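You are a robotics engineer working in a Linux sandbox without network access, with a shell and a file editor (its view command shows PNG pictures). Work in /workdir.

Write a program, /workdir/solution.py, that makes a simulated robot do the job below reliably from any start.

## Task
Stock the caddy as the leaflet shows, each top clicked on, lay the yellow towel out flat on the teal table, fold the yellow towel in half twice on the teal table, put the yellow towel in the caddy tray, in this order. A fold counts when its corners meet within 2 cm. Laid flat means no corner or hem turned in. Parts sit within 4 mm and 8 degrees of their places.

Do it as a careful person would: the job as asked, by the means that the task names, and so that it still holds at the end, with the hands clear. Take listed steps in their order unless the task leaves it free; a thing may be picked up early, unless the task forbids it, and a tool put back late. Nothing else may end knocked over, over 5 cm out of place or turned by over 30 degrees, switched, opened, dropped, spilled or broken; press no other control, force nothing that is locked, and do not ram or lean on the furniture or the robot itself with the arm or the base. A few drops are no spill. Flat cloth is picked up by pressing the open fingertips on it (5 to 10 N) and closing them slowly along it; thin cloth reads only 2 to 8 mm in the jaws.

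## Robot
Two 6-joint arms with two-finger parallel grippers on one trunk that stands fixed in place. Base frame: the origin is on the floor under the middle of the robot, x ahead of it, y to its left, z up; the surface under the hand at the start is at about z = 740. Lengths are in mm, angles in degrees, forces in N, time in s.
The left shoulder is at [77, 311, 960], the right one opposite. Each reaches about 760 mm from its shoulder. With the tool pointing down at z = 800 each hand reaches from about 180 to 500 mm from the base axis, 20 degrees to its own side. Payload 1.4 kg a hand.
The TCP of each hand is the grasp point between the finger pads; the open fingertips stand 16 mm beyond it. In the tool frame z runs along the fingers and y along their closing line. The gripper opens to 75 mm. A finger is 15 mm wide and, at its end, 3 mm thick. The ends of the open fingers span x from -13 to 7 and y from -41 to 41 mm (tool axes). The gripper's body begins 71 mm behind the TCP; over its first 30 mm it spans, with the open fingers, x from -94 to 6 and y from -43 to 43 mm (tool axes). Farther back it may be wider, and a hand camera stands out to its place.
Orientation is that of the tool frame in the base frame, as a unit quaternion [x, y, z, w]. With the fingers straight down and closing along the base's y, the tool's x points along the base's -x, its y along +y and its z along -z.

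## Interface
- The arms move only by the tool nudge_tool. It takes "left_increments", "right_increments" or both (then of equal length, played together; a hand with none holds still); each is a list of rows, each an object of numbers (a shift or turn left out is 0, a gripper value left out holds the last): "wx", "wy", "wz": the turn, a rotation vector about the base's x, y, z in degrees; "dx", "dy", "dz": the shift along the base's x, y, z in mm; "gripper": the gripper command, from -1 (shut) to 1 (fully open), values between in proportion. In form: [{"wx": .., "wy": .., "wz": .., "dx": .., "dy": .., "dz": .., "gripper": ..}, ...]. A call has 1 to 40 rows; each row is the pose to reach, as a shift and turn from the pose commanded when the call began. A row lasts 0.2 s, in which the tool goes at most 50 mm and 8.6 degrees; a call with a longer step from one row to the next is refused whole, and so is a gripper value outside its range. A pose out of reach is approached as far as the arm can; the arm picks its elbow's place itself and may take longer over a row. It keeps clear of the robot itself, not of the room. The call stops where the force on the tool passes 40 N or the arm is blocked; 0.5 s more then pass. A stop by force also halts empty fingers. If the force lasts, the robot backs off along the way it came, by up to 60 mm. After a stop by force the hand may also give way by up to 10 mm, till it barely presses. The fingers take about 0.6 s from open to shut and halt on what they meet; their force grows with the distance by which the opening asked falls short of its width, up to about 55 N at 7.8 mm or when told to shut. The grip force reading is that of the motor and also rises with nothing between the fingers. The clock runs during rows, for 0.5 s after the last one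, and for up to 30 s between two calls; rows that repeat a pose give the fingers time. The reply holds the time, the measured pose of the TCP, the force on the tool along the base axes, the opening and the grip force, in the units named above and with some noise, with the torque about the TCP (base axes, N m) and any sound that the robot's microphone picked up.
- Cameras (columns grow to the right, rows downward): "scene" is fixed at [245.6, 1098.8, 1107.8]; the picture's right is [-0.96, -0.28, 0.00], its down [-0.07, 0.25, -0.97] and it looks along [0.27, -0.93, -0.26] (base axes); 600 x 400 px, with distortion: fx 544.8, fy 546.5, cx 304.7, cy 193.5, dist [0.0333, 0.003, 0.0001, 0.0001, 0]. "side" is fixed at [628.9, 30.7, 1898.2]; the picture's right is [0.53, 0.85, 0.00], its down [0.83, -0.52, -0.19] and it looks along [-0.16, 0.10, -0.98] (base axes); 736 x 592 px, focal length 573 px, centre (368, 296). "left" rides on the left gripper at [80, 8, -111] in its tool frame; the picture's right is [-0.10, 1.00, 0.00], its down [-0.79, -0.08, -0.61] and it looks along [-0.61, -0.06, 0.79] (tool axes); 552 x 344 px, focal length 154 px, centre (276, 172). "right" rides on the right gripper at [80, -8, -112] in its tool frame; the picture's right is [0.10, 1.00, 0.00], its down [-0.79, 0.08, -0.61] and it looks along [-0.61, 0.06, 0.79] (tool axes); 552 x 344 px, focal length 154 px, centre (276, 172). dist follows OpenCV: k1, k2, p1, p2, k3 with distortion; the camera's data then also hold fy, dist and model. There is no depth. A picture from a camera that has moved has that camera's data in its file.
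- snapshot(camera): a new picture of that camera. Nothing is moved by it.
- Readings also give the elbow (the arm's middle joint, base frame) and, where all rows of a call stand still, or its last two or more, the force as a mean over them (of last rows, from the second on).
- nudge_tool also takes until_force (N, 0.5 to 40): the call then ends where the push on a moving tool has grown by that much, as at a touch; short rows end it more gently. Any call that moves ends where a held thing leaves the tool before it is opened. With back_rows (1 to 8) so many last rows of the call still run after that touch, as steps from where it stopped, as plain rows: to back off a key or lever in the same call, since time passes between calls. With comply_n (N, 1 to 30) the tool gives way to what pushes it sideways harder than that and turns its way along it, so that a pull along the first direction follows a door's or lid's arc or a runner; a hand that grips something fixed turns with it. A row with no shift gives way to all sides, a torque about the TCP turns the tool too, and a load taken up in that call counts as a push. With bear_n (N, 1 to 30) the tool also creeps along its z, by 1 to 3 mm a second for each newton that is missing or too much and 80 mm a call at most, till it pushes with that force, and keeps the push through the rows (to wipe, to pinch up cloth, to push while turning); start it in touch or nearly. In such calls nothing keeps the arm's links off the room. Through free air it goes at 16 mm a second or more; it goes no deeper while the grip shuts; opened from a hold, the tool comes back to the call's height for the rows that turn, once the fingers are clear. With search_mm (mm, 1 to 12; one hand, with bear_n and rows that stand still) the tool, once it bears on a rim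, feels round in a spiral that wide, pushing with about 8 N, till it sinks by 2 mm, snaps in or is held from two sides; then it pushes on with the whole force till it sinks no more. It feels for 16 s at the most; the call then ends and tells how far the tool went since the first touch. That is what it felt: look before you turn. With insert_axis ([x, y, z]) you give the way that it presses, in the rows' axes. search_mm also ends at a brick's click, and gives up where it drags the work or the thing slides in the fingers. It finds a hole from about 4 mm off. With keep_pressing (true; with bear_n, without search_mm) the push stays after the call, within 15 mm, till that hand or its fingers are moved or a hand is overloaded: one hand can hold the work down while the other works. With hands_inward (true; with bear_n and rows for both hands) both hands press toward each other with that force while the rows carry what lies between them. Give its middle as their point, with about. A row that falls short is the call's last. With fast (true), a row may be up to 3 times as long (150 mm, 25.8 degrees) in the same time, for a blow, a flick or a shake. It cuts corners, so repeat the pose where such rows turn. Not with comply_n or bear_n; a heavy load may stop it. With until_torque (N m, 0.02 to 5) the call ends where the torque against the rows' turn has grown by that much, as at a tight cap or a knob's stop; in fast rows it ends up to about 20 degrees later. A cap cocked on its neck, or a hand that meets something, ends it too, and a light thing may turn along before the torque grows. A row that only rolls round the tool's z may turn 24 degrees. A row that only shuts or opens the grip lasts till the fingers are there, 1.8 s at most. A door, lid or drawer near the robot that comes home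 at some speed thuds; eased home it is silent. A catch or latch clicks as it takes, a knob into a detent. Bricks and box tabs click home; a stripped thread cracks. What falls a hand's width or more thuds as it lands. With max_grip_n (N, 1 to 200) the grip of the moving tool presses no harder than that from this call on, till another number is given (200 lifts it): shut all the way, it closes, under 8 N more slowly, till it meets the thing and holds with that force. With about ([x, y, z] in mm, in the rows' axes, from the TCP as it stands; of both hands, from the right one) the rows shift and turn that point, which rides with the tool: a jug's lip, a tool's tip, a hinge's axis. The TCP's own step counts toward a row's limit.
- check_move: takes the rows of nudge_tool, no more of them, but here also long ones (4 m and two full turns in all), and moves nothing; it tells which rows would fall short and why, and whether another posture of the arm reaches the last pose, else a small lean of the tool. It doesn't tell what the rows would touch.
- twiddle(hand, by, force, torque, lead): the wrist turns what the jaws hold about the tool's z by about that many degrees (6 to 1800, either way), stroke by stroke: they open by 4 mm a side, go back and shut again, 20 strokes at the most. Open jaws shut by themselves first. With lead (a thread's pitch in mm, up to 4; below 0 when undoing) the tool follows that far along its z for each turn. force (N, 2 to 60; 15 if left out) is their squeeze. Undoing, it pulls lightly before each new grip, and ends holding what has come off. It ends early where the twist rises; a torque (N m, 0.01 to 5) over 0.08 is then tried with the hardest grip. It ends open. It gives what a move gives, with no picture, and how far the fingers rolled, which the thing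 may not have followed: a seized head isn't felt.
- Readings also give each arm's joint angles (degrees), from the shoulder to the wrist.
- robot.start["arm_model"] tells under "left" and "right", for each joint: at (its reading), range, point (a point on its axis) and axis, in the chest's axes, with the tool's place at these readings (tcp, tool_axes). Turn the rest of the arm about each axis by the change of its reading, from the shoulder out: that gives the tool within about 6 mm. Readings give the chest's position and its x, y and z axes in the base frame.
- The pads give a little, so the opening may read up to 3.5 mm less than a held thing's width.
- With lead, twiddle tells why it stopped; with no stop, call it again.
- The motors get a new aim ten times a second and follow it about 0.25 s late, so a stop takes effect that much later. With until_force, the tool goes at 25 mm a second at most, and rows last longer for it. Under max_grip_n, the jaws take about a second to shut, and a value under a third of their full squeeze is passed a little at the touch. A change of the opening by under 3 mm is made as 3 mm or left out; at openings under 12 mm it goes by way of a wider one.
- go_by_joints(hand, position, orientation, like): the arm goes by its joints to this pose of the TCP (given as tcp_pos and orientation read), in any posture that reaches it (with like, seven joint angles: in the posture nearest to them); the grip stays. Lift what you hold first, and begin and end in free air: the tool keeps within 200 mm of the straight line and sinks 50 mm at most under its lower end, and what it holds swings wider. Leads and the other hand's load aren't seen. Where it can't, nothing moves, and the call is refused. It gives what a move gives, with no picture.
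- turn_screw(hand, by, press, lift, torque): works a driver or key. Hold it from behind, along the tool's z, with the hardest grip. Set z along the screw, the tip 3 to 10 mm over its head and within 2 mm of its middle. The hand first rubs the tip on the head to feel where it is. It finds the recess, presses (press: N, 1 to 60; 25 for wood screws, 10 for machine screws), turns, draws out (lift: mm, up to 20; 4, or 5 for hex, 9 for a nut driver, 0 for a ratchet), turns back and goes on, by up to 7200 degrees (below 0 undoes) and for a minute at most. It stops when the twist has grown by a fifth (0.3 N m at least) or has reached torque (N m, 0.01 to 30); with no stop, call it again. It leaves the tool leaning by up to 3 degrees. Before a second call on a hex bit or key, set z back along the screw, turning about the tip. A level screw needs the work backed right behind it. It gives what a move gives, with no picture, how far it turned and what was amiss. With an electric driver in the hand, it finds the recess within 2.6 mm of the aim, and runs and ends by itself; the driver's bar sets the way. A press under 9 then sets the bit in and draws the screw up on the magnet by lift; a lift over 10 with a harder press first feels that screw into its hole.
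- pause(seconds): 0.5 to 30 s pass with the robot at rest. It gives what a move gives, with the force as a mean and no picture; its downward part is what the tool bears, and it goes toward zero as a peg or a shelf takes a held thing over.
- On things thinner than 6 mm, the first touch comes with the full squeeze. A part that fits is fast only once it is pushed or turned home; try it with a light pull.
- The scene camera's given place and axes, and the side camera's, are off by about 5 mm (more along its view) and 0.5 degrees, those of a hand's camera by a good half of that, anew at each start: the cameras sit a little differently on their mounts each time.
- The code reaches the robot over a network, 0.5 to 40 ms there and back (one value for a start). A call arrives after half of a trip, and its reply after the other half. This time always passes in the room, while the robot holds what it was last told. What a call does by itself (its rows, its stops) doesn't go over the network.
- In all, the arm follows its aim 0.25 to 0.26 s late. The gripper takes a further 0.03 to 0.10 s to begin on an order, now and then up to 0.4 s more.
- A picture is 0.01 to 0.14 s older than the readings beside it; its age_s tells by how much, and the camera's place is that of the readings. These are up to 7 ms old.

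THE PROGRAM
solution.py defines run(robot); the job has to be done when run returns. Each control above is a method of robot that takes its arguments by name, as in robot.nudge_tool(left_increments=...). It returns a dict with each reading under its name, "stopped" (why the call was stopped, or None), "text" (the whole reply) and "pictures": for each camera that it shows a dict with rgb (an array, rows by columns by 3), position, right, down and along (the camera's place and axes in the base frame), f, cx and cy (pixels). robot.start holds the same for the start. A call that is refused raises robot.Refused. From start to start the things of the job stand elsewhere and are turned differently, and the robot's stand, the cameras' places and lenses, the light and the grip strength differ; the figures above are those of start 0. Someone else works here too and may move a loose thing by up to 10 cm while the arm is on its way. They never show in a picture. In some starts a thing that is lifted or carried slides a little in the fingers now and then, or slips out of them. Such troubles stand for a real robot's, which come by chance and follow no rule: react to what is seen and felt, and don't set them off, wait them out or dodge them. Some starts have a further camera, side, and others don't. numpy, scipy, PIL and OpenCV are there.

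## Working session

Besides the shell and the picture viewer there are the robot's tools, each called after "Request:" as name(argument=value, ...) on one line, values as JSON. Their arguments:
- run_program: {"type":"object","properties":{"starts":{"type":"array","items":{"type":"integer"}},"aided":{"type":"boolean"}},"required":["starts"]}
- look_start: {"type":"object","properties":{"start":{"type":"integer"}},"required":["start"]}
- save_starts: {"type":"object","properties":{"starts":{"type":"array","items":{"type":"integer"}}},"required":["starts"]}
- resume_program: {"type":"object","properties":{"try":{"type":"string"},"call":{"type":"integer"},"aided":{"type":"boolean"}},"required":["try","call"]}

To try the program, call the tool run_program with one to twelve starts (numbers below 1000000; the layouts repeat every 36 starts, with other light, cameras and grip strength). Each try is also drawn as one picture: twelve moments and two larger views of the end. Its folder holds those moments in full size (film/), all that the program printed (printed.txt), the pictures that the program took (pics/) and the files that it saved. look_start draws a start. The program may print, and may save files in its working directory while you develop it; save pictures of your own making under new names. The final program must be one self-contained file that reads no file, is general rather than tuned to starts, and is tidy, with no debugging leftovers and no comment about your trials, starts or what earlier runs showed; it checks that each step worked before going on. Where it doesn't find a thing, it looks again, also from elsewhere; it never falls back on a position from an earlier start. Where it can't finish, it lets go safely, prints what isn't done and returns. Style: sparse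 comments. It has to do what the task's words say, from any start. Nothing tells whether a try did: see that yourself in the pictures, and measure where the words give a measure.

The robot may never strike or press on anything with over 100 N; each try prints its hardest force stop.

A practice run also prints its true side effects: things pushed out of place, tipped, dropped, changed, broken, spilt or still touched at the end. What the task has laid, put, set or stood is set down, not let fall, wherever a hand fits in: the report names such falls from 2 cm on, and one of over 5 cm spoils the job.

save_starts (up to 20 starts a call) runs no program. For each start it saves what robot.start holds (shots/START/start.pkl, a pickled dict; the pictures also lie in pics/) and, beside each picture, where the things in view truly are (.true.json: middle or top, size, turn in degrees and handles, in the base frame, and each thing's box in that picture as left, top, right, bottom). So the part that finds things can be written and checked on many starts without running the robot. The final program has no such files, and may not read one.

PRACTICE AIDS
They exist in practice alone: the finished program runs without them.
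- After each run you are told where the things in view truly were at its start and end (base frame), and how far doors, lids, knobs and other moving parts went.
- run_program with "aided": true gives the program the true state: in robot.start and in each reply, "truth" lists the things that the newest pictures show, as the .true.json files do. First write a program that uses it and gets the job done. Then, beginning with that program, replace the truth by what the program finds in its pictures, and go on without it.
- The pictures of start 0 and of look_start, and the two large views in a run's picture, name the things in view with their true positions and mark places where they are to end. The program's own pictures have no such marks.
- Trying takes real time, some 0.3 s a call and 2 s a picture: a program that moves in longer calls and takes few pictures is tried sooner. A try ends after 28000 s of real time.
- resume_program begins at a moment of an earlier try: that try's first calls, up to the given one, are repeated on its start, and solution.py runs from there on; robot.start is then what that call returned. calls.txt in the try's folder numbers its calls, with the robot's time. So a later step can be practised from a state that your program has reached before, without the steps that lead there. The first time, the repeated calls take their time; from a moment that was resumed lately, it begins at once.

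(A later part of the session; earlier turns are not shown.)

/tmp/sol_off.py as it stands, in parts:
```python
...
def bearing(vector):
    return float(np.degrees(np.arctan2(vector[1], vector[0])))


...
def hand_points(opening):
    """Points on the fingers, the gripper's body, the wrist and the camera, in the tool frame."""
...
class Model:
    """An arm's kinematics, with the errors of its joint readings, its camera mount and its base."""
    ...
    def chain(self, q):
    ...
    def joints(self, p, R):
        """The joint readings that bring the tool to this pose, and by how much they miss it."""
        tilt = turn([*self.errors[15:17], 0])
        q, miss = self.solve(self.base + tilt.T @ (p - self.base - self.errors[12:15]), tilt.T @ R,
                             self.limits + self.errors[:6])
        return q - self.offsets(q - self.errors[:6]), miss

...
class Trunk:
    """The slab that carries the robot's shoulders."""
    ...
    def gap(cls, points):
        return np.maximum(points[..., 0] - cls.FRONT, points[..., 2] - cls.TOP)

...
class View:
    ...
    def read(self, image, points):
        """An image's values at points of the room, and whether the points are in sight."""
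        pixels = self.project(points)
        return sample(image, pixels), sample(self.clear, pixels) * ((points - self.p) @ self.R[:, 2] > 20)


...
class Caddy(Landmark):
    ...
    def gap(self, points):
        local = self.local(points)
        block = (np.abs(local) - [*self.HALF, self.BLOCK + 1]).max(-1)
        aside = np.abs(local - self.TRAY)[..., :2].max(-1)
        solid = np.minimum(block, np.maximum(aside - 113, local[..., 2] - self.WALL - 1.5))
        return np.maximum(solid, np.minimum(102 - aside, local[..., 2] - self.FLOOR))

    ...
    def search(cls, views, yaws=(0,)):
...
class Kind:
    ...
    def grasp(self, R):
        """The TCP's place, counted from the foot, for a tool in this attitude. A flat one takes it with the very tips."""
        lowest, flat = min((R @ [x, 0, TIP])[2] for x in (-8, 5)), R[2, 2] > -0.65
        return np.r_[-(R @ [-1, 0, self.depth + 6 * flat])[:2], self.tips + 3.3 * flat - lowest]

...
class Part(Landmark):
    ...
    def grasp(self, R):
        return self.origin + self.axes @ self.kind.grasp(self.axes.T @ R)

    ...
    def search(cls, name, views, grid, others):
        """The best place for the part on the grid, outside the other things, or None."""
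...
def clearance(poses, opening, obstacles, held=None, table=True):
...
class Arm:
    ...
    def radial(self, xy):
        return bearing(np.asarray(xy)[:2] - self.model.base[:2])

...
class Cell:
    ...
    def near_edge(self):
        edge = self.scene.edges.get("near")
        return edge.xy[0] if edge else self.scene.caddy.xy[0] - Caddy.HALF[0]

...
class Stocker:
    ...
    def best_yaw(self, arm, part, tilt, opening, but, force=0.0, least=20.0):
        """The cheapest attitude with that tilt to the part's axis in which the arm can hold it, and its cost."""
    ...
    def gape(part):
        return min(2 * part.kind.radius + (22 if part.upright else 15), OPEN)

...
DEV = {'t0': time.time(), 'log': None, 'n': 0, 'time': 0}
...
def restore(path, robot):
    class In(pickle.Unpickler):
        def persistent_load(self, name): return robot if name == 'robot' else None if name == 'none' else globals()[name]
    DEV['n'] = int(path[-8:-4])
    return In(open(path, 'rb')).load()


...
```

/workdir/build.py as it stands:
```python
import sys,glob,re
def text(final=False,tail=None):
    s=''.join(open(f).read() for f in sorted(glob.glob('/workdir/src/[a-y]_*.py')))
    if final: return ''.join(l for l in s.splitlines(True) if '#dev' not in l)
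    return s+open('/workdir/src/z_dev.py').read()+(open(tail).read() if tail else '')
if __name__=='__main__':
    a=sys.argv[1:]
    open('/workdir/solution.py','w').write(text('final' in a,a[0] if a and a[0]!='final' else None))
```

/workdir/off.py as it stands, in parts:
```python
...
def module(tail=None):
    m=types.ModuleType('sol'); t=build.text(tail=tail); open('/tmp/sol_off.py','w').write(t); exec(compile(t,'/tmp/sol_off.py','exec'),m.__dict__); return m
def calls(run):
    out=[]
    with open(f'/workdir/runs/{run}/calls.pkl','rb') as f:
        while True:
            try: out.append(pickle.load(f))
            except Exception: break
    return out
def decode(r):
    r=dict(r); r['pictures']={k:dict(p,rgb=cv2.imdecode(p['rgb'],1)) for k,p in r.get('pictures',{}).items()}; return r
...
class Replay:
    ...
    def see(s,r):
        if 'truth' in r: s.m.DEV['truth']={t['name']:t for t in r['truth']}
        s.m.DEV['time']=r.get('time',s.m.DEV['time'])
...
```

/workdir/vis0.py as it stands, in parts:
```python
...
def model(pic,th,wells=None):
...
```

```bash
cd /workdir; sed -n '/checkpoint grip/,$p' runs/038_start303/notes.txt | head -40 | cut -c1-260
```

```text
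[101 146s 353r] checkpoint grip
[101 146s 354r] direct grip []
[101 146s 354r] relay grip right [200.8 -72.9] [247. -80.] None 0.90 0.90
[104 154s 370r] look grip 0.07 [-4.   3.8] true-est [-17.1  54.4   0. ] tilt 0
[104 154s 370r] checkpoint grip
[104 154s 370r] direct grip []
[104 154s 370r] relay grip left [182.4 -22.1] [232. -80.] None 0.90 0.90
[106 164s 387r] short ["w 23 (row 23: the arm would meet the robot's body; short by 21.0 mm and 3.0 degrees)"]
[107 165s 388r] short ["w 1 (row 1: the arm would meet the robot's body; short by 30.0 mm and 4.0 degrees)"]
[108 166s 389r] short ["w 1 (row 1: the arm would meet the robot's body; short by 30.0 mm and 4.0 degrees)"]
[109 166s 390r] short ["w 1 (row 1: the arm would meet the robot's body; short by 30.0 mm and 4.0 degrees)"]
[110 167s 391r] short ["w 1 (row 1: the arm would meet the robot's body; short by 30.0 mm and 4.0 degrees)"]
[110 167s 391r] stopped: None
[110 167s 391r] checkpoint grip
[110 167s 391r] direct grip []
[110 167s 392r] relay grip left [182.4 -22.1] [232. -80.] None 0.90 0.90
[110 167s 392r] route room 9.45 18
[111 170s 397r] short ["w 8 (row 8: the arm would meet the robot's body; short by 22.0 mm and 3.0 degrees)"]
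[112 171s 398r] short ["w 1 (row 1: the arm would meet the robot's body; short by 30.0 mm and 5.0 degrees)"]
[113 171s 400r] short ["w 1 (row 1: the arm would meet the robot's body; short by 30.0 mm and 5.0 degrees)"]
[114 172s 401r] short ["w 1 (row 1: the arm would meet the robot's body; short by 30.0 mm and 5.0 degrees)"]
[115 173s 402r] short ["w 1 (row 1: the arm would meet the robot's body; short by 30.0 mm and 5.0 degrees)"]
[115 173s 402r] stopped: None
[115 173s 402r] checkpoint grip
[115 173s 402r] direct grip []
[115 173s 403r] relay grip left [182.4 -22.1] [232. -80.] None 0.90 0.90
[115 173s 403r] route room 9.38 18
[116 176s 408r] short ["w 8 (row 8: the arm would meet the robot's body; short by 22.0 mm and 3.0 degrees)"]
[117 177s 409r] short ["w 1 (row 1: the arm would meet the robot's body; short by 29.0 mm and 5.0 degrees)"]
[118 177s 410r] short ["w 1 (row 1: the arm would meet the robot's body; short by 29.0 mm and 5.0 degrees)"]
[119 178s 411r] short ["w 1 (row 1: the arm would meet the robot's body; short by 29.0 mm and 5.0 degrees)"]
[120 179s 412r] short ["w 1 (row 1: the arm would meet the robot's body; short by 30.0 mm and 5.0 degrees)"]
[120 179s 412r] stopped: None
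[120 179s 412r] checkpoint grip
[120 179s 412r] direct grip []
[120 179s 413r] relay grip left [182.4 -22.1] [232. -80.] None 0.90 0.90
[120 179s 413r] route room 2.98 18
[121 183s 419r] short ["w 12 (row 12: the arm would meet the robot's body; short by 38.0 mm and 2.0 degrees)"]
[122 183s 421r] short ["w 1 (row 1: the arm would meet the robot's body; short by 38.0 mm and 2.0 degrees)"]
[123 184s 422r] short ["w 1 (row 1: the arm would meet the robot's body; short by 38.0 mm and 2.0 degrees)"]
```

```bash
cd /workdir; for s in 306 321; do echo == $s; awk '/fold plans/{n++} n==1' runs/038_start$s/notes.txt | grep -v agrees | head -42 | cut -c1-200; done
```

```text
== 306
[212 290s 849r] fold plans -0.30 True [27.8 25.2]
[216 296s 863r] take left yaw -35 tilt 31 al 0.97 bite 35.00 [602.6  79.1] moved [-0.9 -2.7] angle 94 true 3 at [-5.8  2.   9. ]
[216 296s 863r] take right yaw 17 tilt 18 al 0.87 bite 35.00 [ 600.9 -248.5] moved [-1.5  1.1] angle 88 true 0 at [-4.5  3.8  4. ]
[218 304s 895r] shut [(3.6, array([ 4.3,  4.1, -0.4]), np.float64(8.3)), (4.4, array([ 2.6, -3.1,  2.3]), np.float64(8.7))]
[221 306s 911r] taken [('left', 3.6, array([579.,  54.,   7.])), ('right', 4.4, array([ 584., -220.,    8.]))] (585 -221 7) (272 -243 5) (275 85 7) (578 57 12)
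[221 306s 911r] arch left twist -72.81 1 0 end [302.5  64.7]
[221 306s 911r] arch right twist 90.79 1 0 end [ 296.5 -217.2]
[224 312s 959r] lay over [14. 14.] hem [2.9 0.6] crease [-10.8  -4.9] lack [-7.8 -5.6]
[224 312s 959r] laid over [] (311 -208 14) (269 -241 6) (269 84 7) (317 52 21)
[227 312s 964r] over [('left', 3.4, array([314.,  51.,  15.])), ('right', 4.2, array([ 308., -209.,   14.]))] (311 -208 14) (269 -241 6) (269 84 7) (317 52 21)
[228 315s 978r] checkpoint pass
[231 318s 984r] shape (228 -242 7) (242 -251 5) (245 76 5) (230 73 6) open 0.51 top 20.00 area 0.52 SPREAD 327.01
[231 318s 984r] flat? [332.3 177.3 319.4 176.9] stray 12.84 area 0.52 [92.3 88.  88.3 98.9]
[231 318s 984r] folded? 1 [181.9 334.9] fill 0.935
[231 318s 984r] pair 3.74 [402.4  78.6] [ 398.2 -253.7] 1.03
[234 322s 992r] take left yaw -29 tilt 0 al 0.97 bite 29.00 [402.4  78.6] moved [-1.3 -0.5] angle 87 true 2 at [-156.2   -1.7    5. ]
[234 322s 992r] take right yaw 30 tilt 0 al 0.97 bite 29.00 [ 398.2 -253.7] moved [-0.8 -0.8] angle 92 true 1 at [-155.5    4.     5. ]
[236 329s 1029r] shut [(4.2, array([-1.1,  4.5,  3.2]), np.float64(9.7)), (4.2, array([-1.9, -1.2,  5.2]), np.float64(11.2))]
[239 331s 1045r] taken [('left', 3.9, array([384.,  58.,  10.])), ('right', 4.2, array([ 379., -232.,   10.]))] (231 -244 7) (246 -252 5) (248 77 5) (232 74 6)
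[242 338s 1085r] stretch 326.99 311.47 [ 0.9 -1.4 -0.8] [2.1 2.8 1.2]
[245 338s 1089r] taut [('left', 3.6, array([311.,  74., 367.])), ('right', 4.2, array([ 310., -237.,  366.]))] (266 -248 231) (305 -254 231) (294 73 223) (288 77 222)
[245 338s 1089r] lay 1 215 578.00
[249 346s 1139r] laid [('left', 3.6, array([577.,  71.,   9.])), ('right', 4.2, array([ 574., -234.,    9.]))] (446 -253 11) (450 -253 5) (440 74 5) (428 74 7)
[250 349s 1154r] checkpoint pass
[253 352s 1160r] shape (455 -260 11) (460 -261 5) (444 67 5) (432 66 7) open 0.51 top 19.00 area 0.52 SPREAD 328.39
[253 352s 1160r] flat? [168.  328.5 176.1 332.9] stray 6.87 area 0.52 [94.3 92.7 91.5 94.8]
[253 352s 1160r] peel right 9
[256 359s 1172r] take right yaw 47 tilt 18 al 1.00 bite 40 [428.4  70.3] moved [ 4.  -1.7] angle 93 true 3 at [-0.5 -2.1  7. ]
[258 366s 1195r] shut [(4.4, array([-0.2,  2.3,  1. ]), np.float64(1.3))]
[260 368s 1206r] taken [('right', 4.4, array([460.,  42.,  15.]))] (453 -259 11) (458 -260 5) (444 62 8) (455 44 12)
[263 382s 1274r] checkpoint pass
[266 387s 1281r] shape (319 65 13) (426 46 3) (492 46 24) (403 -212 14) open 0.32 top 42.00 area 0.33 SPREAD 289.46
[266 387s 1281r] flat? [278.8 156.9  74.2 295.4] stray 50.28 area 0.33 [ 94.7 109.9  78.3  54.2]
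[266 387s 1281r] pair 1.81 [502.4  43.6] [ 408.6 -219. ] 6.26
[270 393s 1292r] take left yaw -39 tilt 10 al 0.87 bite 36.00 [502.4  43.6] moved [ 0.2 -5.1] angle 102 true 2 at [-10.7   8.   24. ]
[270 393s 1292r] take right yaw 20 tilt 0 al 0.97 bite 36.00 [ 408.6 -219. ] moved [-0.7 -0.3] angle 94 true 3 at [-4.9  7.8 14. ]
[272 401s 1321r] shut [(1.3, array([4.6, 1.4, 4.3]), np.float64(8.5)), (3.6, array([ 1.2, -6.2,  3.2]), np.float64(9.2))]
[275 402s 1334r] taken [('left', 1.3, array([477.,  17.,  12.])), ('right', 3.4, array([ 392., -193.,    9.]))] (319 62 14) (426 46 3) (487 42 7) (396 -191 27)
[279 407s 1360r] taut [('left', 0.0, array([310.,  45., 363.])), ('right', 3.4, array([ 309., -178.,  365.]))] (220 -168 77) (391 -71 5) (398 -178 87) (309 -174 385)
[279 407s 1360r] lay 1 215 578.00
[279 407s 1360r] ABANDON [('left', 0.0), ('right', 3.4)]
[283 421s 1419r] checkpoint pass
== 321
[333 544s 1420r] fold plans 2.60 True [12.2 26.6]
[336 549s 1427r] take left yaw -18 tilt 37 al 0.87 bite 35.00 [596.2  -0.1] moved [-0.9  0.3] angle 77 true 3 at [-7.4 -3.3  5. ]
[336 549s 1427r] take right yaw 39 tilt 25 al 0.97 bite 35.00 [ 611.1 -328.6] moved [-4.4  2.9] angle 92 true 0 at [-2.8  2.6  9. ]
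[338 557s 1445r] shut [(4.6, array([1.8, 4. , 0.6]), np.float64(8.2)), (4.3, array([ 5.2, -3.9,  1.5]), np.float64(7.9))]
[341 558s 1455r] taken [('left', 4.6, array([578., -26.,   6.])), ('right', 2.4, array([ 581., -303.,    7.]))] (583 -301 18) (284 -346 6) (268 -18 3) (579 -24 6)
[341 558s 1455r] arch left twist -89.23 1 0 end [294.4 -37.6]
[341 558s 1455r] arch right twist 68.48 1 0 end [ 311.3 -317.9]
[344 565s 1481r] lay over [14. 14.] hem [ 6.  -2.7] crease [-5.4  6. ] lack [9.2 9.7]
[344 565s 1481r] laid over [] (320 -310 20) (283 -347 6) (259 -22 3) (307 -39 13)
[347 565s 1484r] over [('left', 4.3, array([303., -43.,  12.])), ('right', 1.9, array([ 320., -314.,   12.]))] (320 -310 20) (283 -347 6) (259 -22 3) (307 -39 13)
[348 568s 1493r] checkpoint pass
[351 570s 1498r] shape (275 -332 11) (273 -345 6) (249 -22 3) (257 -19 18) open 0.52 top 20.00 area 0.52 SPREAD 326.39
[351 570s 1498r] flat? [170.  333.5 169.1 329.9] stray 4.10 area 0.52 [91.6 93.  86.3 97.8]
[351 570s 1498r] folded? 1 [175.2 337.1] fill 0.969
[354 580s 1511r] take right yaw 4 tilt 10 al 1.00 bite 44 [ 400.  -340.8] moved [ 1.2 -0.4] angle 178 true 0 at [-126.4    9.1   11. ]
[356 587s 1529r] shut [(10.5, array([ 1.2, -5.1,  3.5]), np.float64(9.7))]
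[358 588s 1536r] taken [('right', 9.7, array([ 397., -299.,   11.]))] (283 -335 17) (282 -348 6) (251 -22 3) (260 -19 19)
[358 588s 1536r] aside [329.7  -8. ] [  65.3 -140. ] 94.25
[360 595s 1556r] checkpoint pass
[366 604s 1572r] shape (344 -460 11) (343 -472 6) (317 -145 3) (326 -142 19) open 0.52 top 19.00 area 0.52 SPREAD 330.44
[366 604s 1572r] flat? [165.8 339.9 153.4 353.6] stray 17.80 area 0.52 [ 94.7  88.   87.5 103.1]
[366 604s 1572r] folded? 1 [174.5 353.6] fill 0.936
[366 604s 1573r] peel right 9
[369 612s 1582r] take right yaw 33 tilt 0 al 0.97 bite 40 [ 309.2 -127.5] moved [  6.9 -18.9] angle 108 true 2 at [0.8 1.3 3. ]
[371 619s 1599r] shut [(4.6, array([0.2, 0.3, 0. ]), np.float64(1.4))]
[373 621s 1607r] taken [('right', 4.3, array([ 341., -177.,   19.]))] (343 -459 11) (341 -471 6) (321 -148 3) (343 -172 29)
[376 636s 1663r] checkpoint pass
[385 650s 1687r] shape (386 -17 30) (469 -48 3) (331 -59 17) (424 -302 12) open 0.31 top 60.00 area 0.32 SPREAD 287.52
[385 650s 1687r] flat? [154.7 332.  195.8 110.5] stray 47.94 area 0.32 [126.4  88.1 118.6 124.4]
[385 650s 1688r] pair 1.77 [510.7  11.8] [ 429.6 -310.2] 9.22
[389 657s 1698r] take left yaw -32 tilt 18 al 1.00 bite 36.00 [510.7  11.8] moved [-3. -2.] angle 120 true 1 at [-38.9 -57.9   3. ]
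[389 657s 1698r] take right yaw 0 tilt 0 al 0.97 bite 36.00 [ 429.6 -310.2] moved [-0.1  1.9] angle 93 true 3 at [-5.6  6.2 12. ]
[391 664s 1726r] shut [(5.4, array([5.2, 4.9, 3.9]), np.float64(8.9)), (4.3, array([ 1.2, -5.7,  3. ]), np.float64(10.2))]
[394 665s 1737r] taken [('left', 5.4, array([490., -19.,  12.])), ('right', 4.3, array([ 424., -275.,    9.]))] (388 -17 30) (473 -45 5) (332 -59 17) (429 -274 19)
[404 682s 1803r] stretch 422.96 410.29 [ 0.9 -1.7  1.4] [ 0.3  2.  -0.7]
[407 682s 1807r] taut [('left', 5.4, array([316., -11., 365.])), ('right', 4.3, array([ 312., -421.,  365.]))] (304 -208 157) (322 -19 316) (284 -180 214) (318 -413 378)
[407 682s 1807r] lay -1 590.12 287.12
[411 692s 1850r] laid [('left', 5.4, array([295., -24.,  11.])), ('right', 4.1, array([ 291., -419.,    7.]))] (492 -241 3) (313 18 3) (428 -190 3) (297 -415 17)
[412 695s 1864r] checkpoint pass
[418 704s 1883r] shape (491 -241 3) (317 29 3) (427 -191 3) (227 -414 -18) open 0.60 top 20.00 area 0.59 SPREAD 452.05
[418 704s 1883r] flat? [303.2 329.5 425.7  45.9] stray 44.73 area 0.59 [ 96.4  98.3  90.1 122.8]
[418 704s 1883r] pair 3.20 [317.   33.3] [ 495.2 -243.9] 8.51
```

```bash
cd /workdir; python3 - <<'E'
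import cv2,glob,numpy as np
fs=['runs/038_start321/0366_shape.png','runs/038_start306/0231_shape.png']+sorted(glob.glob('runs/038_start316/*_shape.png'))[7:11]
ims=[]
for f in fs:
    im=cv2.imread(f); cv2.putText(im,f[9:],(5,15),0,.5,(0,0,255)); ims.append(im)
cv2.imwrite('v/a.png',np.vstack([np.hstack(ims[:3]),np.hstack(ims[3:])]))
E
sed -n '/checkpoint stow/,$p' runs/038_start316/notes.txt | head -40 | cut -c1-200
```

```text
[314 502s 1442r] checkpoint stow
[318 513s 1454r] agrees [0. 0.]
[318 513s 1454r] take left yaw -1 tilt 16 al 1.00 bite 55 [ 361.9 -140.5] moved [2.8 3.4] angle 177 true 2 at [-17.8   0.2  19. ]
[320 520s 1476r] shut [(10.8, array([ 6.5, -1.7,  8. ]), np.float64(4.2))]
[322 522s 1490r] taken [('left', 10.8, array([ 368., -192.,   15.]))] (353 -171 7) (348 -171 55) (355 -167 30) (353 -167 18)
[326 529s 1509r] shape (337 -155 3) (330 -162 25) (343 -150 17) (336 -152 11) open 0.27 top 37.00 area 0.25 SPREAD 17.69
[326 529s 1509r] folded? 2 [157.2 180.5] fill 0.956
[326 529s 1509r] MORE 3
[326 529s 1509r] checkpoint stow
[330 539s 1521r] agrees [0.  4.5]
[330 539s 1521r] take left yaw 1 tilt 22 al 1.00 bite 55 [ 358.3 -162.2] moved [3.4 3.3] angle 178 true 2 at [-18.9   9.   17. ]
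[332 546s 1549r] shut [(12.9, array([ 6.4, -3.7, 10.6]), np.float64(5.3))]
[334 548s 1560r] taken [('left', 12.7, array([ 369., -215.,   16.]))] (341 -214 6) (345 -187 37) (354 -201 4) (346 -206 5)
[338 555s 1578r] shape (341 -216 3) (329 -184 38) (344 -187 9) (343 -193 4) open 0.25 top 41.00 area 0.25 SPREAD 34.18
[338 555s 1578r] folded? 2 [168.7 179.9] fill 0.894
[338 555s 1578r] MORE 3
[338 555s 1578r] folded? 2 [168.7 179.9] fill 0.894
[338 555s 1578r] checkpoint pass
[341 557s 1581r] shape (341 -216 3) (329 -184 38) (344 -187 9) (343 -193 4) open 0.25 top 41.00 area 0.24 SPREAD 34.18
[341 557s 1581r] flat? [174.1 167.7 143.7 139.1] stray 14.82 area 0.24 [ 93.5 101.1 120.2 130.3]
[341 557s 1581r] folded? 1 [167.9 179.3] fill 0.896
[341 557s 1581r] folded? 2 [167.9 179.3] fill 0.896
[341 557s 1582r] peel right 22
[344 565s 1591r] agrees [0. 1.]
[344 565s 1591r] take right yaw 37 tilt 0 al 0.97 bite 40 [ 318.  -175.4] moved [18.  -9.3] angle 95 true 1 at [-7.3  0.8 38. ]
[346 571s 1613r] shut [(3.9, array([-0.8,  0.2,  0.7]), np.float64(0.4))]
[348 573s 1621r] taken [('right', 3.9, array([ 361., -214.,   33.]))] (344 -221 3) (356 -216 50) (343 -200 22) (342 -195 11)
[351 589s 1688r] checkpoint pass
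[354 593s 1696r] shape (387 -8 3) (474 -223 6) (446 -201 21) (393 30 8) open 0.31 top 48.00 area 0.31 SPREAD 265.65
[354 593s 1696r] flat? [165.2 138.1 164.6 273.2] stray 43.05 area 0.31 [ 93.1 103.2  91.8  88.7]
[354 593s 1696r] pair 2.32 [555.2  35. ] [ 470.4 -230.9] 10.47
[358 600s 1705r] agrees [0. 0.]
[358 600s 1705r] agrees [0. 0.]
[358 600s 1705r] take left yaw -34 tilt 25 al 0.97 bite 29.00 [555.2  35. ] moved [-3.1 -2.1] angle 94 true 3 at [-159.3   -2.8    8. ]
[358 600s 1705r] take right yaw 3 tilt 0 al 1.00 bite 36.00 [ 470.4 -230.9] moved [0.3 0.4] angle 95 true 1 at [3.1 7.5 6. ]
[360 607s 1736r] shut [(4.6, array([6.5, 3.9, 4.3]), np.float64(10.1)), (4.1, array([ 1.1, -4.8,  5.1]), np.float64(10.8))]
[363 608s 1746r] taken [('left', 4.1, array([538.,  12.,   9.])), ('right', 3.9, array([ 468., -198.,   10.]))] (394 -1 3) (473 -198 12) (452 -196 17) (402 36 7)
[373 624s 1808r] stretch 379.18 369.17 [-0.7 -0.9 -0.8] [-0.5  2.5  0. ]
[376 624s 1812r] taut [('left', 3.7, array([377.,  76., 366.])), ('right', 3.9, array([ 377., -293.,  366.]))] (363 -21 244) (388 -287 373) (329 -242 349) (356 34 245)
[376 624s 1812r] lay -1 652.89 349.89
```

View /workdir/v/a.png

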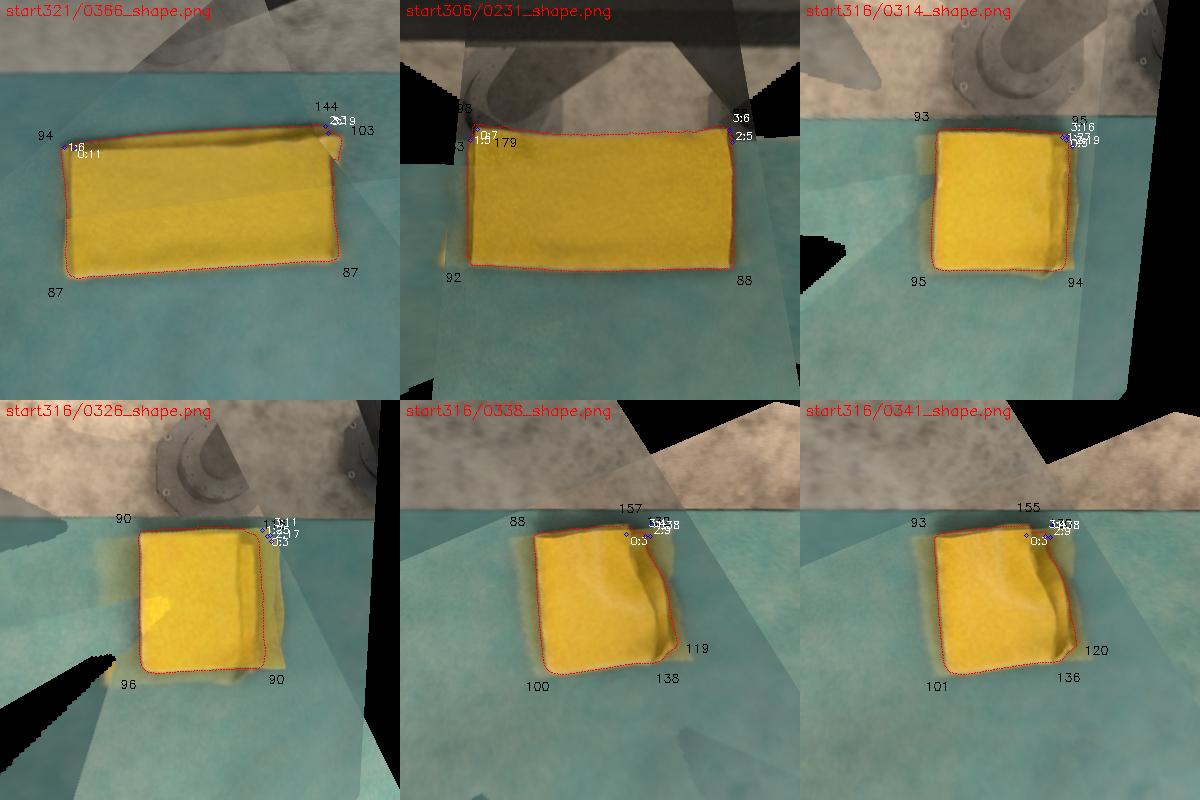

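```bash
cd /workdir; sed -n 50,68p src/b_view.py; cat > t81.py <<'E'
from off import *
m=module()
run='038_start303'
r=Replay(run,m); r.i=104; s=m.restore(f'runs/{run}/state_0104.pkl',r); r.see(r.c[104][2])
part=s.scene.parts['grip']; print(part.xy, m.DEV['truth']['applicator grip'], s.cell.near_edge(), s.scene.caddy.xy)
for arm in s.cell.arms:
    for tilt in s.TILTS:
        c,R=s.best_yaw(arm,part,tilt,s.gape(part),[])
        if R is not None:
            p=part.grasp(R); print(arm.side,tilt,round(c,1),'yaw',round(m.bearing(R[:,1])-90),'radial',round(arm.radial(p)),'room',m.clearance([(p,R)],s.gape(part),[m.Trunk],table=False).round(),m.clearance([(p+45*m.UP,R)],s.gape(part),[m.Trunk],table=False).round(), np.degrees(arm.model.joints(p,R)[0]).round(), arm.model.chain(arm.model.joints(p,R)[0])[2][2:].round().tolist())
for i in (105,106,107,110):
    n,a,rep=r.c[i]; print(i,n,rep['text'][:700])
E
python3 t81.py
```

```text
    offset = steps[inner] + 0.25 * np.clip((before - after) / np.minimum(before - 2 * peak + after, -1e-6), -2, 2)
    return at + offset[:, None] * normals, np.where(best == inner, peak, 0)


class Trunk:
    """The slab that carries the robot's shoulders."""

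    FRONT, TOP, SIDE = 152.0, 885.0, 400.0

    @classmethod
    def gap(cls, points):
        return np.maximum(points[..., 0] - cls.FRONT, points[..., 2] - cls.TOP)

    @classmethod
    def hides(cls, eye, rays):
        x, y = (eye[k] + rays[..., k] * (cls.TOP - eye[2]) / np.minimum(rays[..., 2], -1e-3) for k in (0, 1))
        return (eye[2] > cls.TOP) & (x < cls.FRONT + 3) & (x > -200) & (np.abs(y) < cls.SIDE)


[182.4 -22.1] {'name': 'applicator grip', 'centre': [185.0, -14.0, 754.0], 'size': [30.0, 30.0, 28.0], 'yaw': 10.0, 'tilt': 0, 'foot_top_z': [740.0, 768.0]} 147.02250678987429 [314.8 154.2]
left -26 47.7 yaw -39 radial -69 room 4.0 4.0 [63. 61. 70. 70. 80. 22.] [[174.0, 77.0, 1089.0], [276.0, -123.0, 974.0], [281.0, -132.0, 891.0], [253.0, -91.0, 873.0]]
left -33 56.1 yaw -24 radial -69 room 8.0 8.0 [58. 64. 68. 73. 72. 30.] [[194.0, 81.0, 1076.0], [310.0, -108.0, 956.0], [312.0, -111.0, 872.0], [277.0, -74.0, 859.0]]
right -26 69.2 yaw -24 radial 66 room 5.0 9.0 [ 46.  38. 116.  35.  66.  68.] [[188.0, -169.0, 1168.0], [299.0, -54.0, 972.0], [317.0, -36.0, 892.0], [275.0, -58.0, 868.0]]
right -33 62.4 yaw -24 radial 66 room 8.0 8.0 [ 43.  43. 113.  39.  60.  63.] [[204.0, -164.0, 1154.0], [317.0, -57.0, 956.0], [331.0, -44.0, 874.0], [286.0, -62.0, 855.0]]
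right -40 61.6 yaw -24 radial 66 room 8.0 8.0 [ 41.  48. 109.  43.  54.  59.] [[221.0, -158.0, 1138.0], [335.0, -58.0, 937.0], [344.0, -51.0, 854.0], [295.0, -66.0, 840.0]]
105 nudge_tool time: 158.8
left_tcp_pos: [253.9, 437.0, 942.7]
left_orientation: [-0.186, 0.982, 0.025, 0.013]
left_contact_force: [0.9, 0.6, 0.8]
left_ft_torque: [0.02, -0.03, 0.01]
left_grip_width: 65.0
left_gripper_force: 0.1
left_joint angles: [-31.8, 0.2, 0.0, 112.6, 64.8, 92.2, -10.4]
left_elbow: [77.9, 310.9, 1223.9]
right_tcp_pos: [254.7, -430.0, 939.5]
right_orientation: [0.176, 0.984, -0.015, -0.013]
right_contact_force: [1.9, 0.0, 0.4]
right_ft_torque: [-0.01, 0.07, -0.05]
right_grip_width: 50.7
right_gripper_force: 0.1
right_joint angles: [-30.3, 2.6, 0.0, 111.4, 66.8, 92.2, -10.0]
right_elbow: [88.0, -316.0, 1224.1]
right joints allow a turn about the tool's z of: [130.0, -110.0]
chest positio
106 nudge_tool time: 164.1
left_tcp_pos: [180.3, -32.7, 876.1]
left_orientation: [0.336, 0.93, 0.007, -0.152]
left_contact_force: [1.6, -1.4, 0.4]
left_ft_torque: [0.03, 0.05, 0.0]
left_grip_width: 51.0
left_gripper_force: 0.0
left_joint angles: [62.4, 43.1, 0.0, 74.2, 76.4, 78.9, 21.3]
left_elbow: [152.9, 121.9, 1152.9]
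left hand out of reach, approached as far as the arm can: row 23 (row 23: the arm would meet the robot's body; short by 21.0 mm and 3.0 degrees)
right_tcp_pos: [254.7, -429.8, 939.5]
right_orientation: [0.176, 0.984, -0.015, -0.013]
right_contact_force: [0.6, -0.6, 0.4]
right_ft_torque: [-0.03, 0.01, -0.03]
right_grip_width: 50.7
right_gripper_force: 0.0
right_joint angles: [-30.3, 2.6, 0.
107 nudge_tool time: 164.8
left_tcp_pos: [180.8, -33.1, 875.6]
left_orientation: [0.336, 0.93, 0.006, -0.151]
left_contact_force: [-0.4, -0.1, -0.3]
left_ft_torque: [0.0, 0.02, -0.02]
left_grip_width: 51.0
left_gripper_force: 0.0
left_joint angles: [62.4, 43.1, 0.0, 74.2, 76.2, 78.9, 21.3]
left_elbow: [152.9, 121.9, 1152.9]
left hand out of reach, approached as far as the arm can: row 1 (row 1: the arm would meet the robot's body; short by 30.0 mm and 4.0 degrees)
right_tcp_pos: [254.7, -429.7, 939.5]
right_orientation: [0.176, 0.984, -0.015, -0.013]
right_contact_force: [1.3, -0.5, 0.2]
right_ft_torque: [-0.01, 0.04, -0.02]
right_grip_width: 50.7
right_gripper_force: 0.2
right_joint angles: [-30.3, 2.6, 0
110 nudge_tool time: 167.0
left_tcp_pos: [180.8, -33.1, 875.6]
left_orientation: [0.336, 0.93, 0.006, -0.151]
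left_contact_force: [-0.2, 0.4, 0.7]
left_ft_torque: [-0.03, 0.05, 0.01]
left_grip_width: 51.0
left_gripper_force: 0.1
left_joint angles: [62.4, 43.1, 0.0, 74.2, 76.2, 78.9, 21.3]
left_elbow: [152.9, 121.9, 1152.9]
left hand out of reach, approached as far as the arm can: row 1 (row 1: the arm would meet the robot's body; short by 30.0 mm and 4.0 degrees)
right_tcp_pos: [254.7, -429.7, 939.5]
right_orientation: [0.176, 0.984, -0.015, -0.013]
right_contact_force: [0.9, -0.3, 0.8]
right_ft_torque: [-0.01, 0.03, -0.01]
right_grip_width: 50.7
right_gripper_force: 0.1
right_joint angles: [-30.3, 2.6, 0.
```

View /workdir/runs/038_start303/film.png

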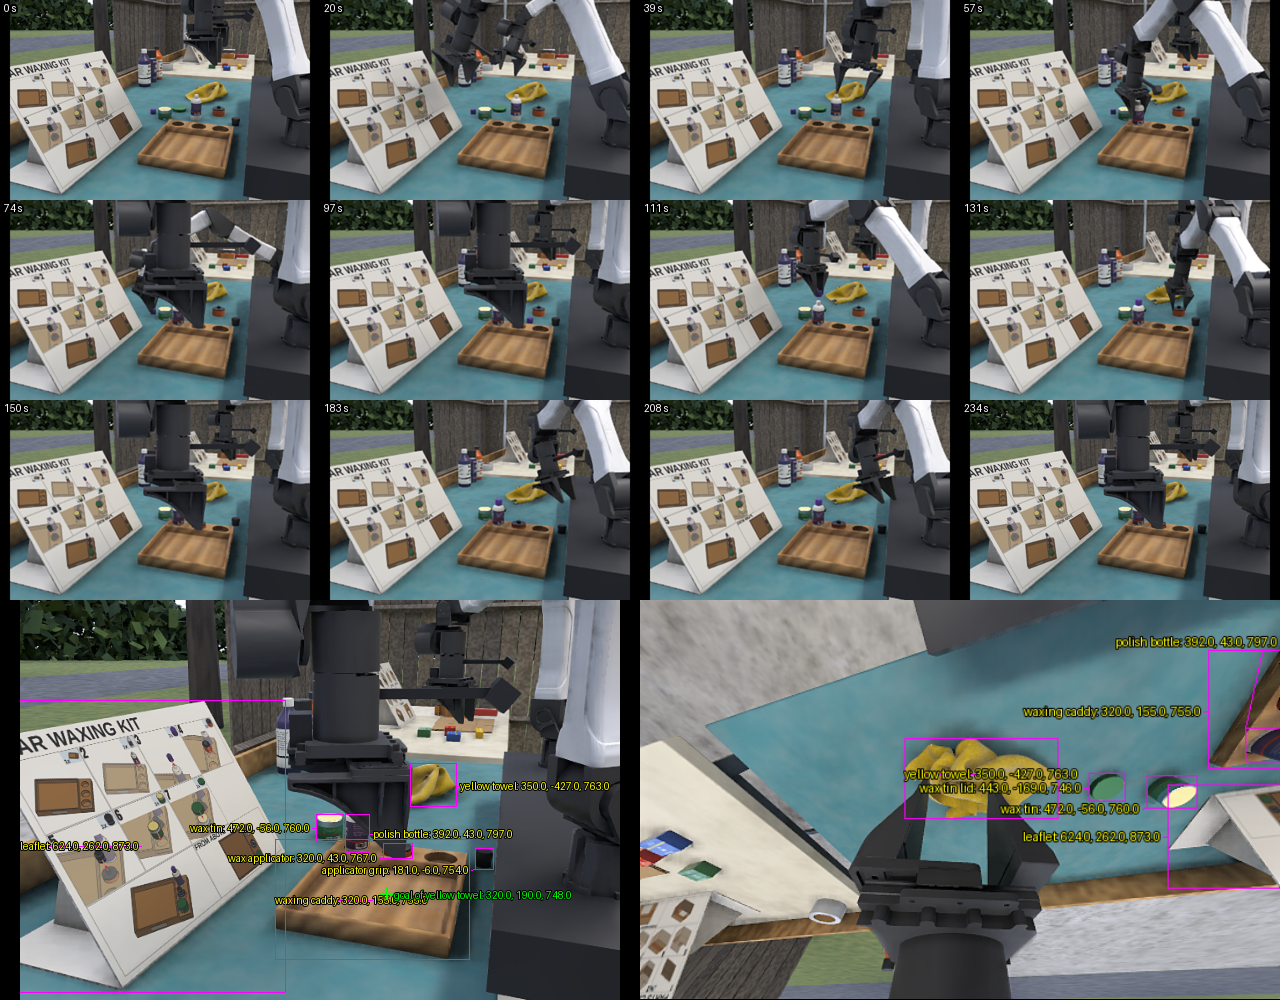

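```bash
cd /workdir; grep -l "robot's body" runs/0[23]*/notes.txt | tr '\n' ' '; cat > t82.py <<'E'
from off import *
import glob,re
m=module()
res=[]
for run in sorted(glob.glob('runs/0[23]*')):
    try: T=open(run+'/notes.txt').read()
    except: continue
    hit="robot's body" in T
    if not hit and not re.search(r'relay \w+ \w+ \[(1\d\d|2[01]\d)',T): continue
    c=calls(run[5:])
    if not c or 'arm_model' not in c[0][2]: continue
    st=decode(c[0][2])
    if 'left' not in st['pictures']: continue
    mod={s:m.Model(st,s) for s in('left','right')}
    best=(99,)
    for i,(n,a,r) in enumerate(c):
        if n!='nudge_tool' or 'text' not in r: continue
        for s in mod:
            p,R=mod[s].chain(np.radians(r[s+'_joint angles'])[m.Model.JOINTS])[:2]
            pts=p+m.hand_points(r[s+'_grip_width'])@R.T; g=m.Trunk.gap(pts); k=g.argmin()
            blocked=re.search(s+r" hand out of reach[^\n]*robot's body",r['text'])
            if blocked:
                if not res or res[-1][0]!=run or abs(res[-1][2]-g[k])>2: res.append((run,i,g[k])); print('BLOCK',run,i,s,p.round(),'gap %.0f'%g[k],m.hand_points(r[s+'_grip_width'])[k],pts[k].round(),'w',r[s+'_grip_width'])
            elif g[k]<best[0]: best=(round(g[k]),i,s,m.hand_points(r[s+'_grip_width'])[k],pts[k].round())
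    print('   free',run,best)
E
python3 t82.py
```

```text
runs/026_start1/notes.txt runs/026_start3/notes.txt runs/026_start5/notes.txt runs/032_start49/notes.txt runs/032_start56/notes.txt runs/033_start85/notes.txt runs/033_start87/notes.txt runs/035_start223/notes.txt runs/035_start229/notes.txt runs/038_start301/notes.txt runs/038_start303/notes.txt BLOCK runs/026_start1 229 left [247.  74. 765.] gap 10 [-94. -45. -66.] [162.  17. 834.] w 32.5
BLOCK runs/026_start1 231 left [243.  77. 768.] gap 7 [-94. -45. -66.] [159.  20. 838.] w 32.5
BLOCK runs/026_start1 249 right [ 302. -164.  782.] gap 3 [ 104.   20. -134.] [ 155. -111.  851.] w 6.4
   free runs/026_start1 (7, 70, 'left', array([ 104.,  -20., -134.]), array([159., 201., 867.]))
   free runs/026_start15 (7, 97, 'left', array([-92. , -50.5, -50. ]), array([159., -40., 875.]))
BLOCK runs/026_start3 98 right [192. 155. 785.] gap -1 [-92.   50.4 -50. ] [151. 106. 882.] w 50.8
BLOCK runs/026_start3 459 right [ 249. -222.  769.] gap 9 [-94.  45. -90.] [ 161. -160.  855.] w 31.7
   free runs/026_start3 (2, 107, 'right', array([-92.,  39., -50.]), array([154., 114., 884.]))
BLOCK runs/026_start5 304 left [230.   7. 784.] gap 30 [  6. -45. -90.] [182.  13. 872.] w 40.7
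   free runs/026_start5 (4, 378, 'right', array([ 104.,   20., -134.]), array([156., -91., 849.]))
BLOCK runs/032_start49 88 left [199. -10. 794.] gap 13 [  5.  -50.8 -50. ] [165. -49. 844.] w 51.5
BLOCK runs/032_start49 91 left [199. -10. 794.] gap 16 [  5.  -47.2 -50. ] [168. -47. 843.] w 44.5
   free runs/032_start49 (8, 93, 'left', array([  88.,  -20., -102.]), array([159.,  18., 893.]))
   free runs/032_start51 (14, 387, 'left', array([ 104.,  -20., -102.]), array([166., 295., 871.]))
BLOCK runs/032_start56 191 right [ 264. -345.  935.] gap 80 [  5.  -51.5 -24. ] [ 232. -389.  953.] w 75.0
   free runs/032_start56 (17, 294, 'left', array([ 104.,  -20., -102.]), array([169., 558., 865.]))
BLOCK runs/033_start85 88 left [200. -12. 796.] gap 14 [  5.  -50.8 -50. ] [166. -49. 847.] w 51.6
BLOCK runs/033_start85 91 left [199. -10. 794.] gap 16 [  5.  -47.4 -50. ] [168. -46. 845.] w 44.7
BLOCK runs/033_start85 145 left [ 228. -191.  816.] gap 6 [-92.  -62.5 -50. ] [ 158. -266.  882.] w 75.1
BLOCK runs/033_start85 149 left [ 229. -190.  815.] gap 10 [-78.1 -58.5 -66. ] [ 162. -248.  893.] w 67.0
   free runs/033_start85 (6, 143, 'left', array([-92. , -62.5, -50. ]), array([ 158., -265.,  882.]))
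BLOCK runs/033_start87 400 left [262. -59. 769.] gap 7 [-94. -45. -90.] [159. -83. 857.] w 31.9
   free runs/033_start87 (11, 401, 'left', array([-92., -41., -50.]), array([163., -82., 888.]))
BLOCK runs/035_start223 207 right [ 220. -299.  940.] gap 58 [ 5.  44.5 -4. ] [ 210. -255.  942.] w 75.1
   free runs/035_start223 (7, 100, 'left', array([ 104.,  -20., -134.]), array([159.,  74., 871.]))
BLOCK runs/035_start229 86 left [199. -11. 799.] gap 13 [  5.  -50.5 -50. ] [165. -49. 849.] w 51.1
BLOCK runs/035_start229 89 left [199. -11. 798.] gap 16 [  5. -47. -50.] [168. -47. 848.] w 44.0
   free runs/035_start229 (7, 91, 'left', array([  88.,  -20., -102.]), array([159.,  18., 892.]))
   free runs/035_start231 (17, 347, 'left', array([ 104.,  -20., -102.]), array([169., 296., 871.]))
   free runs/036_start255 (16, 136, 'left', array([ 104.,  -20., -102.]), array([168., 310., 893.]))
BLOCK runs/038_start301 90 left [199. -12. 805.] gap 13 [  5.  -50.5 -50. ] [165. -50. 854.] w 51.0
BLOCK runs/038_start301 93 left [198. -11. 802.] gap 15 [  5. -47. -50.] [167. -47. 851.] w 44.0
   free runs/038_start301 (7, 94, 'left', array([  88.,  -20., -102.]), array([159.,  18., 892.]))
BLOCK runs/038_start303 106 left [180. -33. 876.] gap 2 [  5.  -28.5  16. ] [154. -50. 865.] w 51.0
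BLOCK runs/038_start303 111 left [182. -34. 875.] gap 4 [  5.  -28.5  16. ] [156. -51. 864.] w 51.0
BLOCK runs/038_start303 121 left [166.   9. 877.] gap -12 [  5.  -28.5  16. ] [140.  -8. 865.] w 51.0
BLOCK runs/038_start303 126 left [183. -31. 874.] gap 5 [  5.  -28.5  16. ] [157. -48. 862.] w 51.0
BLOCK runs/038_start303 131 left [165.  11. 877.] gap -13 [  5.  -28.5  16. ] [139.  -5. 865.] w 51.0
BLOCK runs/038_start303 136 left [185. -32. 873.] gap 7 [  5.  -28.5  16. ] [159. -50. 861.] w 51.0
BLOCK runs/038_start303 141 left [165.  12. 877.] gap -13 [  5.  -28.5  16. ] [139.  -4. 865.] w 51.0
BLOCK runs/038_start303 146 left [181. -33. 873.] gap 4 [  5.  -28.5  16. ] [156. -51. 862.] w 51.0
BLOCK runs/038_start303 151 left [165.   9. 877.] gap -13 [  5.  -28.5  16. ] [139.  -7. 865.] w 51.0
BLOCK runs/038_start303 156 left [182. -33. 874.] gap 4 [  5.  -28.5  16. ] [156. -51. 862.] w 51.0
   free runs/038_start303 (23, 92, 'left', array([ 104.,  -20., -134.]), array([175.,  89., 898.]))
```

```bash
cd /workdir; python3 t62.py '038*' | grep -v take | cut -c1-150
```

```text
038_start290
    L low [-1. -1.]    top [ 38. -22.  20.]sh  14 hem   2 cr  -5 lack   0 | R low [-4.  1.]    top [38. 33. 11.]   sh  14 hem   4 cr -14 lack -17 |
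    L low [-4. -1.]    top [ 42. -21.  19.]sh  14 hem   5 cr  -7 lack   4 | R low [-7.  0.]    top [56. 35. 11.]   sh  29 hem   8 cr  -8 lack   3 |
     over [('left', 1.6,  ([293., -88., 14.])), ('right', 4.3,  ([ 324., -349., 12.])
    L low [-12.   0.]  top [ 2. -4.  9.]                                  | R low [-35.   2.]  top [ 1.  2. 13.]                                  |
038_start292
    L low [ 1. -4.]    top [ 35. -36.  14.]sh  14 hem   0 cr  -6 lack  -2 | R low [1. 2.]      top [42. 39. 10.]   sh  14 hem   1 cr -13 lack -20 |
    L low [-3. -5.]    top [ 42. -33.  12.]sh  16 hem   4 cr  -6 lack   5 | R low [0. 1.]      top [57. 37. 10.]   sh  32 hem   2 cr   4 lack  14 |
    L low [-8. -6.]    top [ 40. -31.  12.]sh  12 hem   9 cr -11 lack   5 | R low [-2.  1.]    top [49. 38. 11.]   sh  20 hem   4 cr  -1 lack   8 |
     over [('left', 2.8,  ([364., 50., 12.])), ('right', 4.2,  ([ 372., -204., 12.])
    L low [-18.  -7.]  top [-3. -5. 17.]                                  | R low [-13.  -1.]  top [-2.  1. 11.]                                  |
038_start300
    L low [-4. -3.]    top [ 45. -18.  14.]sh  14 hem   5 cr   9 lack  36 | R low [-2.  2.]    top [39. 30. 22.]   sh  14 hem   4 cr   5 lack  20 |
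    L low [-8. -4.]    top [ 16. -16.  16.]sh -18 hem   9 cr -13 lack   1 | R low [-6.  3.]    top [25. 29. 22.]   sh  -4 hem   7 cr  -8 lack   1 |
     over [('left', 4.6,  ([275., 14., 12.])), ('right', 2.3,  ([ 282., -257., 12.])
    L low [-11.  -3.]  top [ 1. -4. 14.]                                  | R low [-4.  2.]    top [3. 5. 9.]                                     |
038_start301
    L low [-13.  -9.]  top [ 65. -20.  19.]sh  14 hem  14 cr -14 lack   7 | R low [ 5. -1.]    top [35. 42. 20.]   sh  14 hem  -3 cr   2 lack   1 |
     over [('left', 4.8,  ([321., -55., 18.])), ('right', 3.4,  ([ 311., -319., 12.])
    L low [-24.  -7.]  top [-1. -2. 15.]                                  | R low [ 4. -3.]    top [-5. 10.  8.]                                  |
038_start304
    L low [-1. -3.]    top [ 40. -33.  13.]sh  14 hem   2 cr  -2 lack   8 | R low [6. 2.]      top [31. 30. 12.]   sh  14 hem  -4 cr   5 lack   3 |
     over [('left', 4.8,  ([310., -4., 13.])), ('right', 3.7,  ([ 306., -263., 11.])
    L low [-14.  -5.]  top [ 0. -3. 17.]                                  | R low [6. 1.]      top [ 1.  3. 16.]                                  |
038_start306
    L low [-1. -1.]    top [ 48. -32.  21.]sh  14 hem   3 cr -11 lack  -8 | R low [1. 2.]      top [42. 33. 14.]   sh  14 hem   1 cr  -5 lack  -6 |
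     over [('left', 3.4,  ([314., 51., 15.])), ('right', 4.2,  ([ 308., -209., 14.])
    L low [-25.  -9.]  top [-15.  -3.   6.]                               | R low [-26.  -8.]  top [-14.   9.   7.]                               |
038_start306
    L low [-2. -1.]    top [ 41. -22.  12.]sh  14 hem   4 cr   9 lack  33 | R low [4. 2.]      top [37. 20. 25.]   sh  14 hem  -2 cr  13 lack  23 |
    L low [-7.  0.]    top [ 13. -21.  14.]sh -16 hem   7 cr  -9 lack   4 | R low [-2.  3.]    top [20. 17. 24.]   sh  -7 hem   2 cr   1 lack  10 |
     over [('left', 3.9,  ([273., 47., 12.])), ('right', 3.1,  ([ 283., -223., 12.])
    L low [-4.  2.]    top [ -4. -12.  19.]                               | R low [-3.  3.]    top [ 7.  0. 12.]                                  |
038_start308
    L low [-6. -8.]    top [ 50. -23.  13.]sh  14 hem   6 cr -14 lack  -7 | R low [5. 1.]      top [36. 36. 12.]   sh  14 hem  -4 cr   1 lack  -4 |
     over [('left', 4.9,  ([300., 50., 13.])), ('right', 4.0,  ([ 315., -208., 12.])
    L low [-18.  -2.]  top [-12.  -1.  13.]                               | R low [-2.  2.]    top [-11.  11.  10.]                               |
038_start310
    L low [-8. -2.]    top [ 46. -35.  12.]sh  14 hem   7 cr -17 lack -11 | R low [9. 1.]      top [30. 25. 11.]   sh  14 hem  -8 cr  10 lack   8 |
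     over [('left', 3.2,  ([318., -94., 14.])), ('right', 4.0,  ([ 314., -358., 13.])
    L low [-31.  -2.]  top [-18.  -2.  10.]                               | R low [1. 7.]      top [11.  9. 14.]                                  |
038_start315
    L low [ 4. -1.]    top [ 46. -24.  16.]sh  14 hem  -3 cr   2 lack   7 | R low [-1.  3.]    top [46. 28. 12.]   sh  14 hem   3 cr  -3 lack   3 |
     over [('left', 3.8,  ([365., 16., 12.])), ('right', 4.2,  ([ 364., -250., 12.])
    L low [-6. -8.]    top [ 5. -5. 18.]                                  | R low [-29.  -2.]  top [-2.  4. 14.]                                  |
038_start316
    L low [-2. -2.]    top [ 44. -30.  13.]sh  14 hem   4 cr  -7 lack   1 | R low [6. 4.]      top [31. 18. 23.]   sh  14 hem  -3 cr   6 lack   9 |
     over [('left', 3.9,  ([382., 51., 17.])), ('right', 3.2,  ([ 370., -218., 13.])
    L low [-14.  -4.]  top [ 5.  0. 22.]                                  | R low [10.  4.]    top [ 8.  3. 12.]                                  |
038_start321
    L low [-4. -5.]    top [ 48. -17.  13.]sh  14 hem   6 cr  -5 lack   9 | R low [ 5. -1.]    top [37. 37. 20.]   sh  14 hem  -3 cr   6 lack  10 |
     over [('left', 4.3,  ([303., -43., 12.])), ('right', 1.9,  ([ 320., -314., 12.])
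    L low [-14.  -5.]  top [ 8.  3. 18.]                                  | R low [-5.  1.]    top [ 2. 13. 11.]                                  |
038_start321
    L low [8. 0.]      top [ 27. -33.  28.]sh  14 hem  -5 cr  12 lack  22 | R low [-2.  1.]    top [50. 34. 19.]   sh  14 hem   2 cr   7 lack  21 |
    L low [ 3. -1.]    top [ 13. -32.  29.]sh  -6 hem  -0 cr  -2 lack   2 | R low [-3.  2.]    top [34. 33. 21.]   sh  -5 hem   4 cr  -4 lack   2 |
     over [('left', 2.4,  ([303., -55., 15.])), ('right', 2.4,  ([ 312., -322., 16.])
    L low [-10.  -1.]  top [-1. -1. 17.]                                  | R low [-12.   1.]  top [ 2.  7. 10.]                                  |
```

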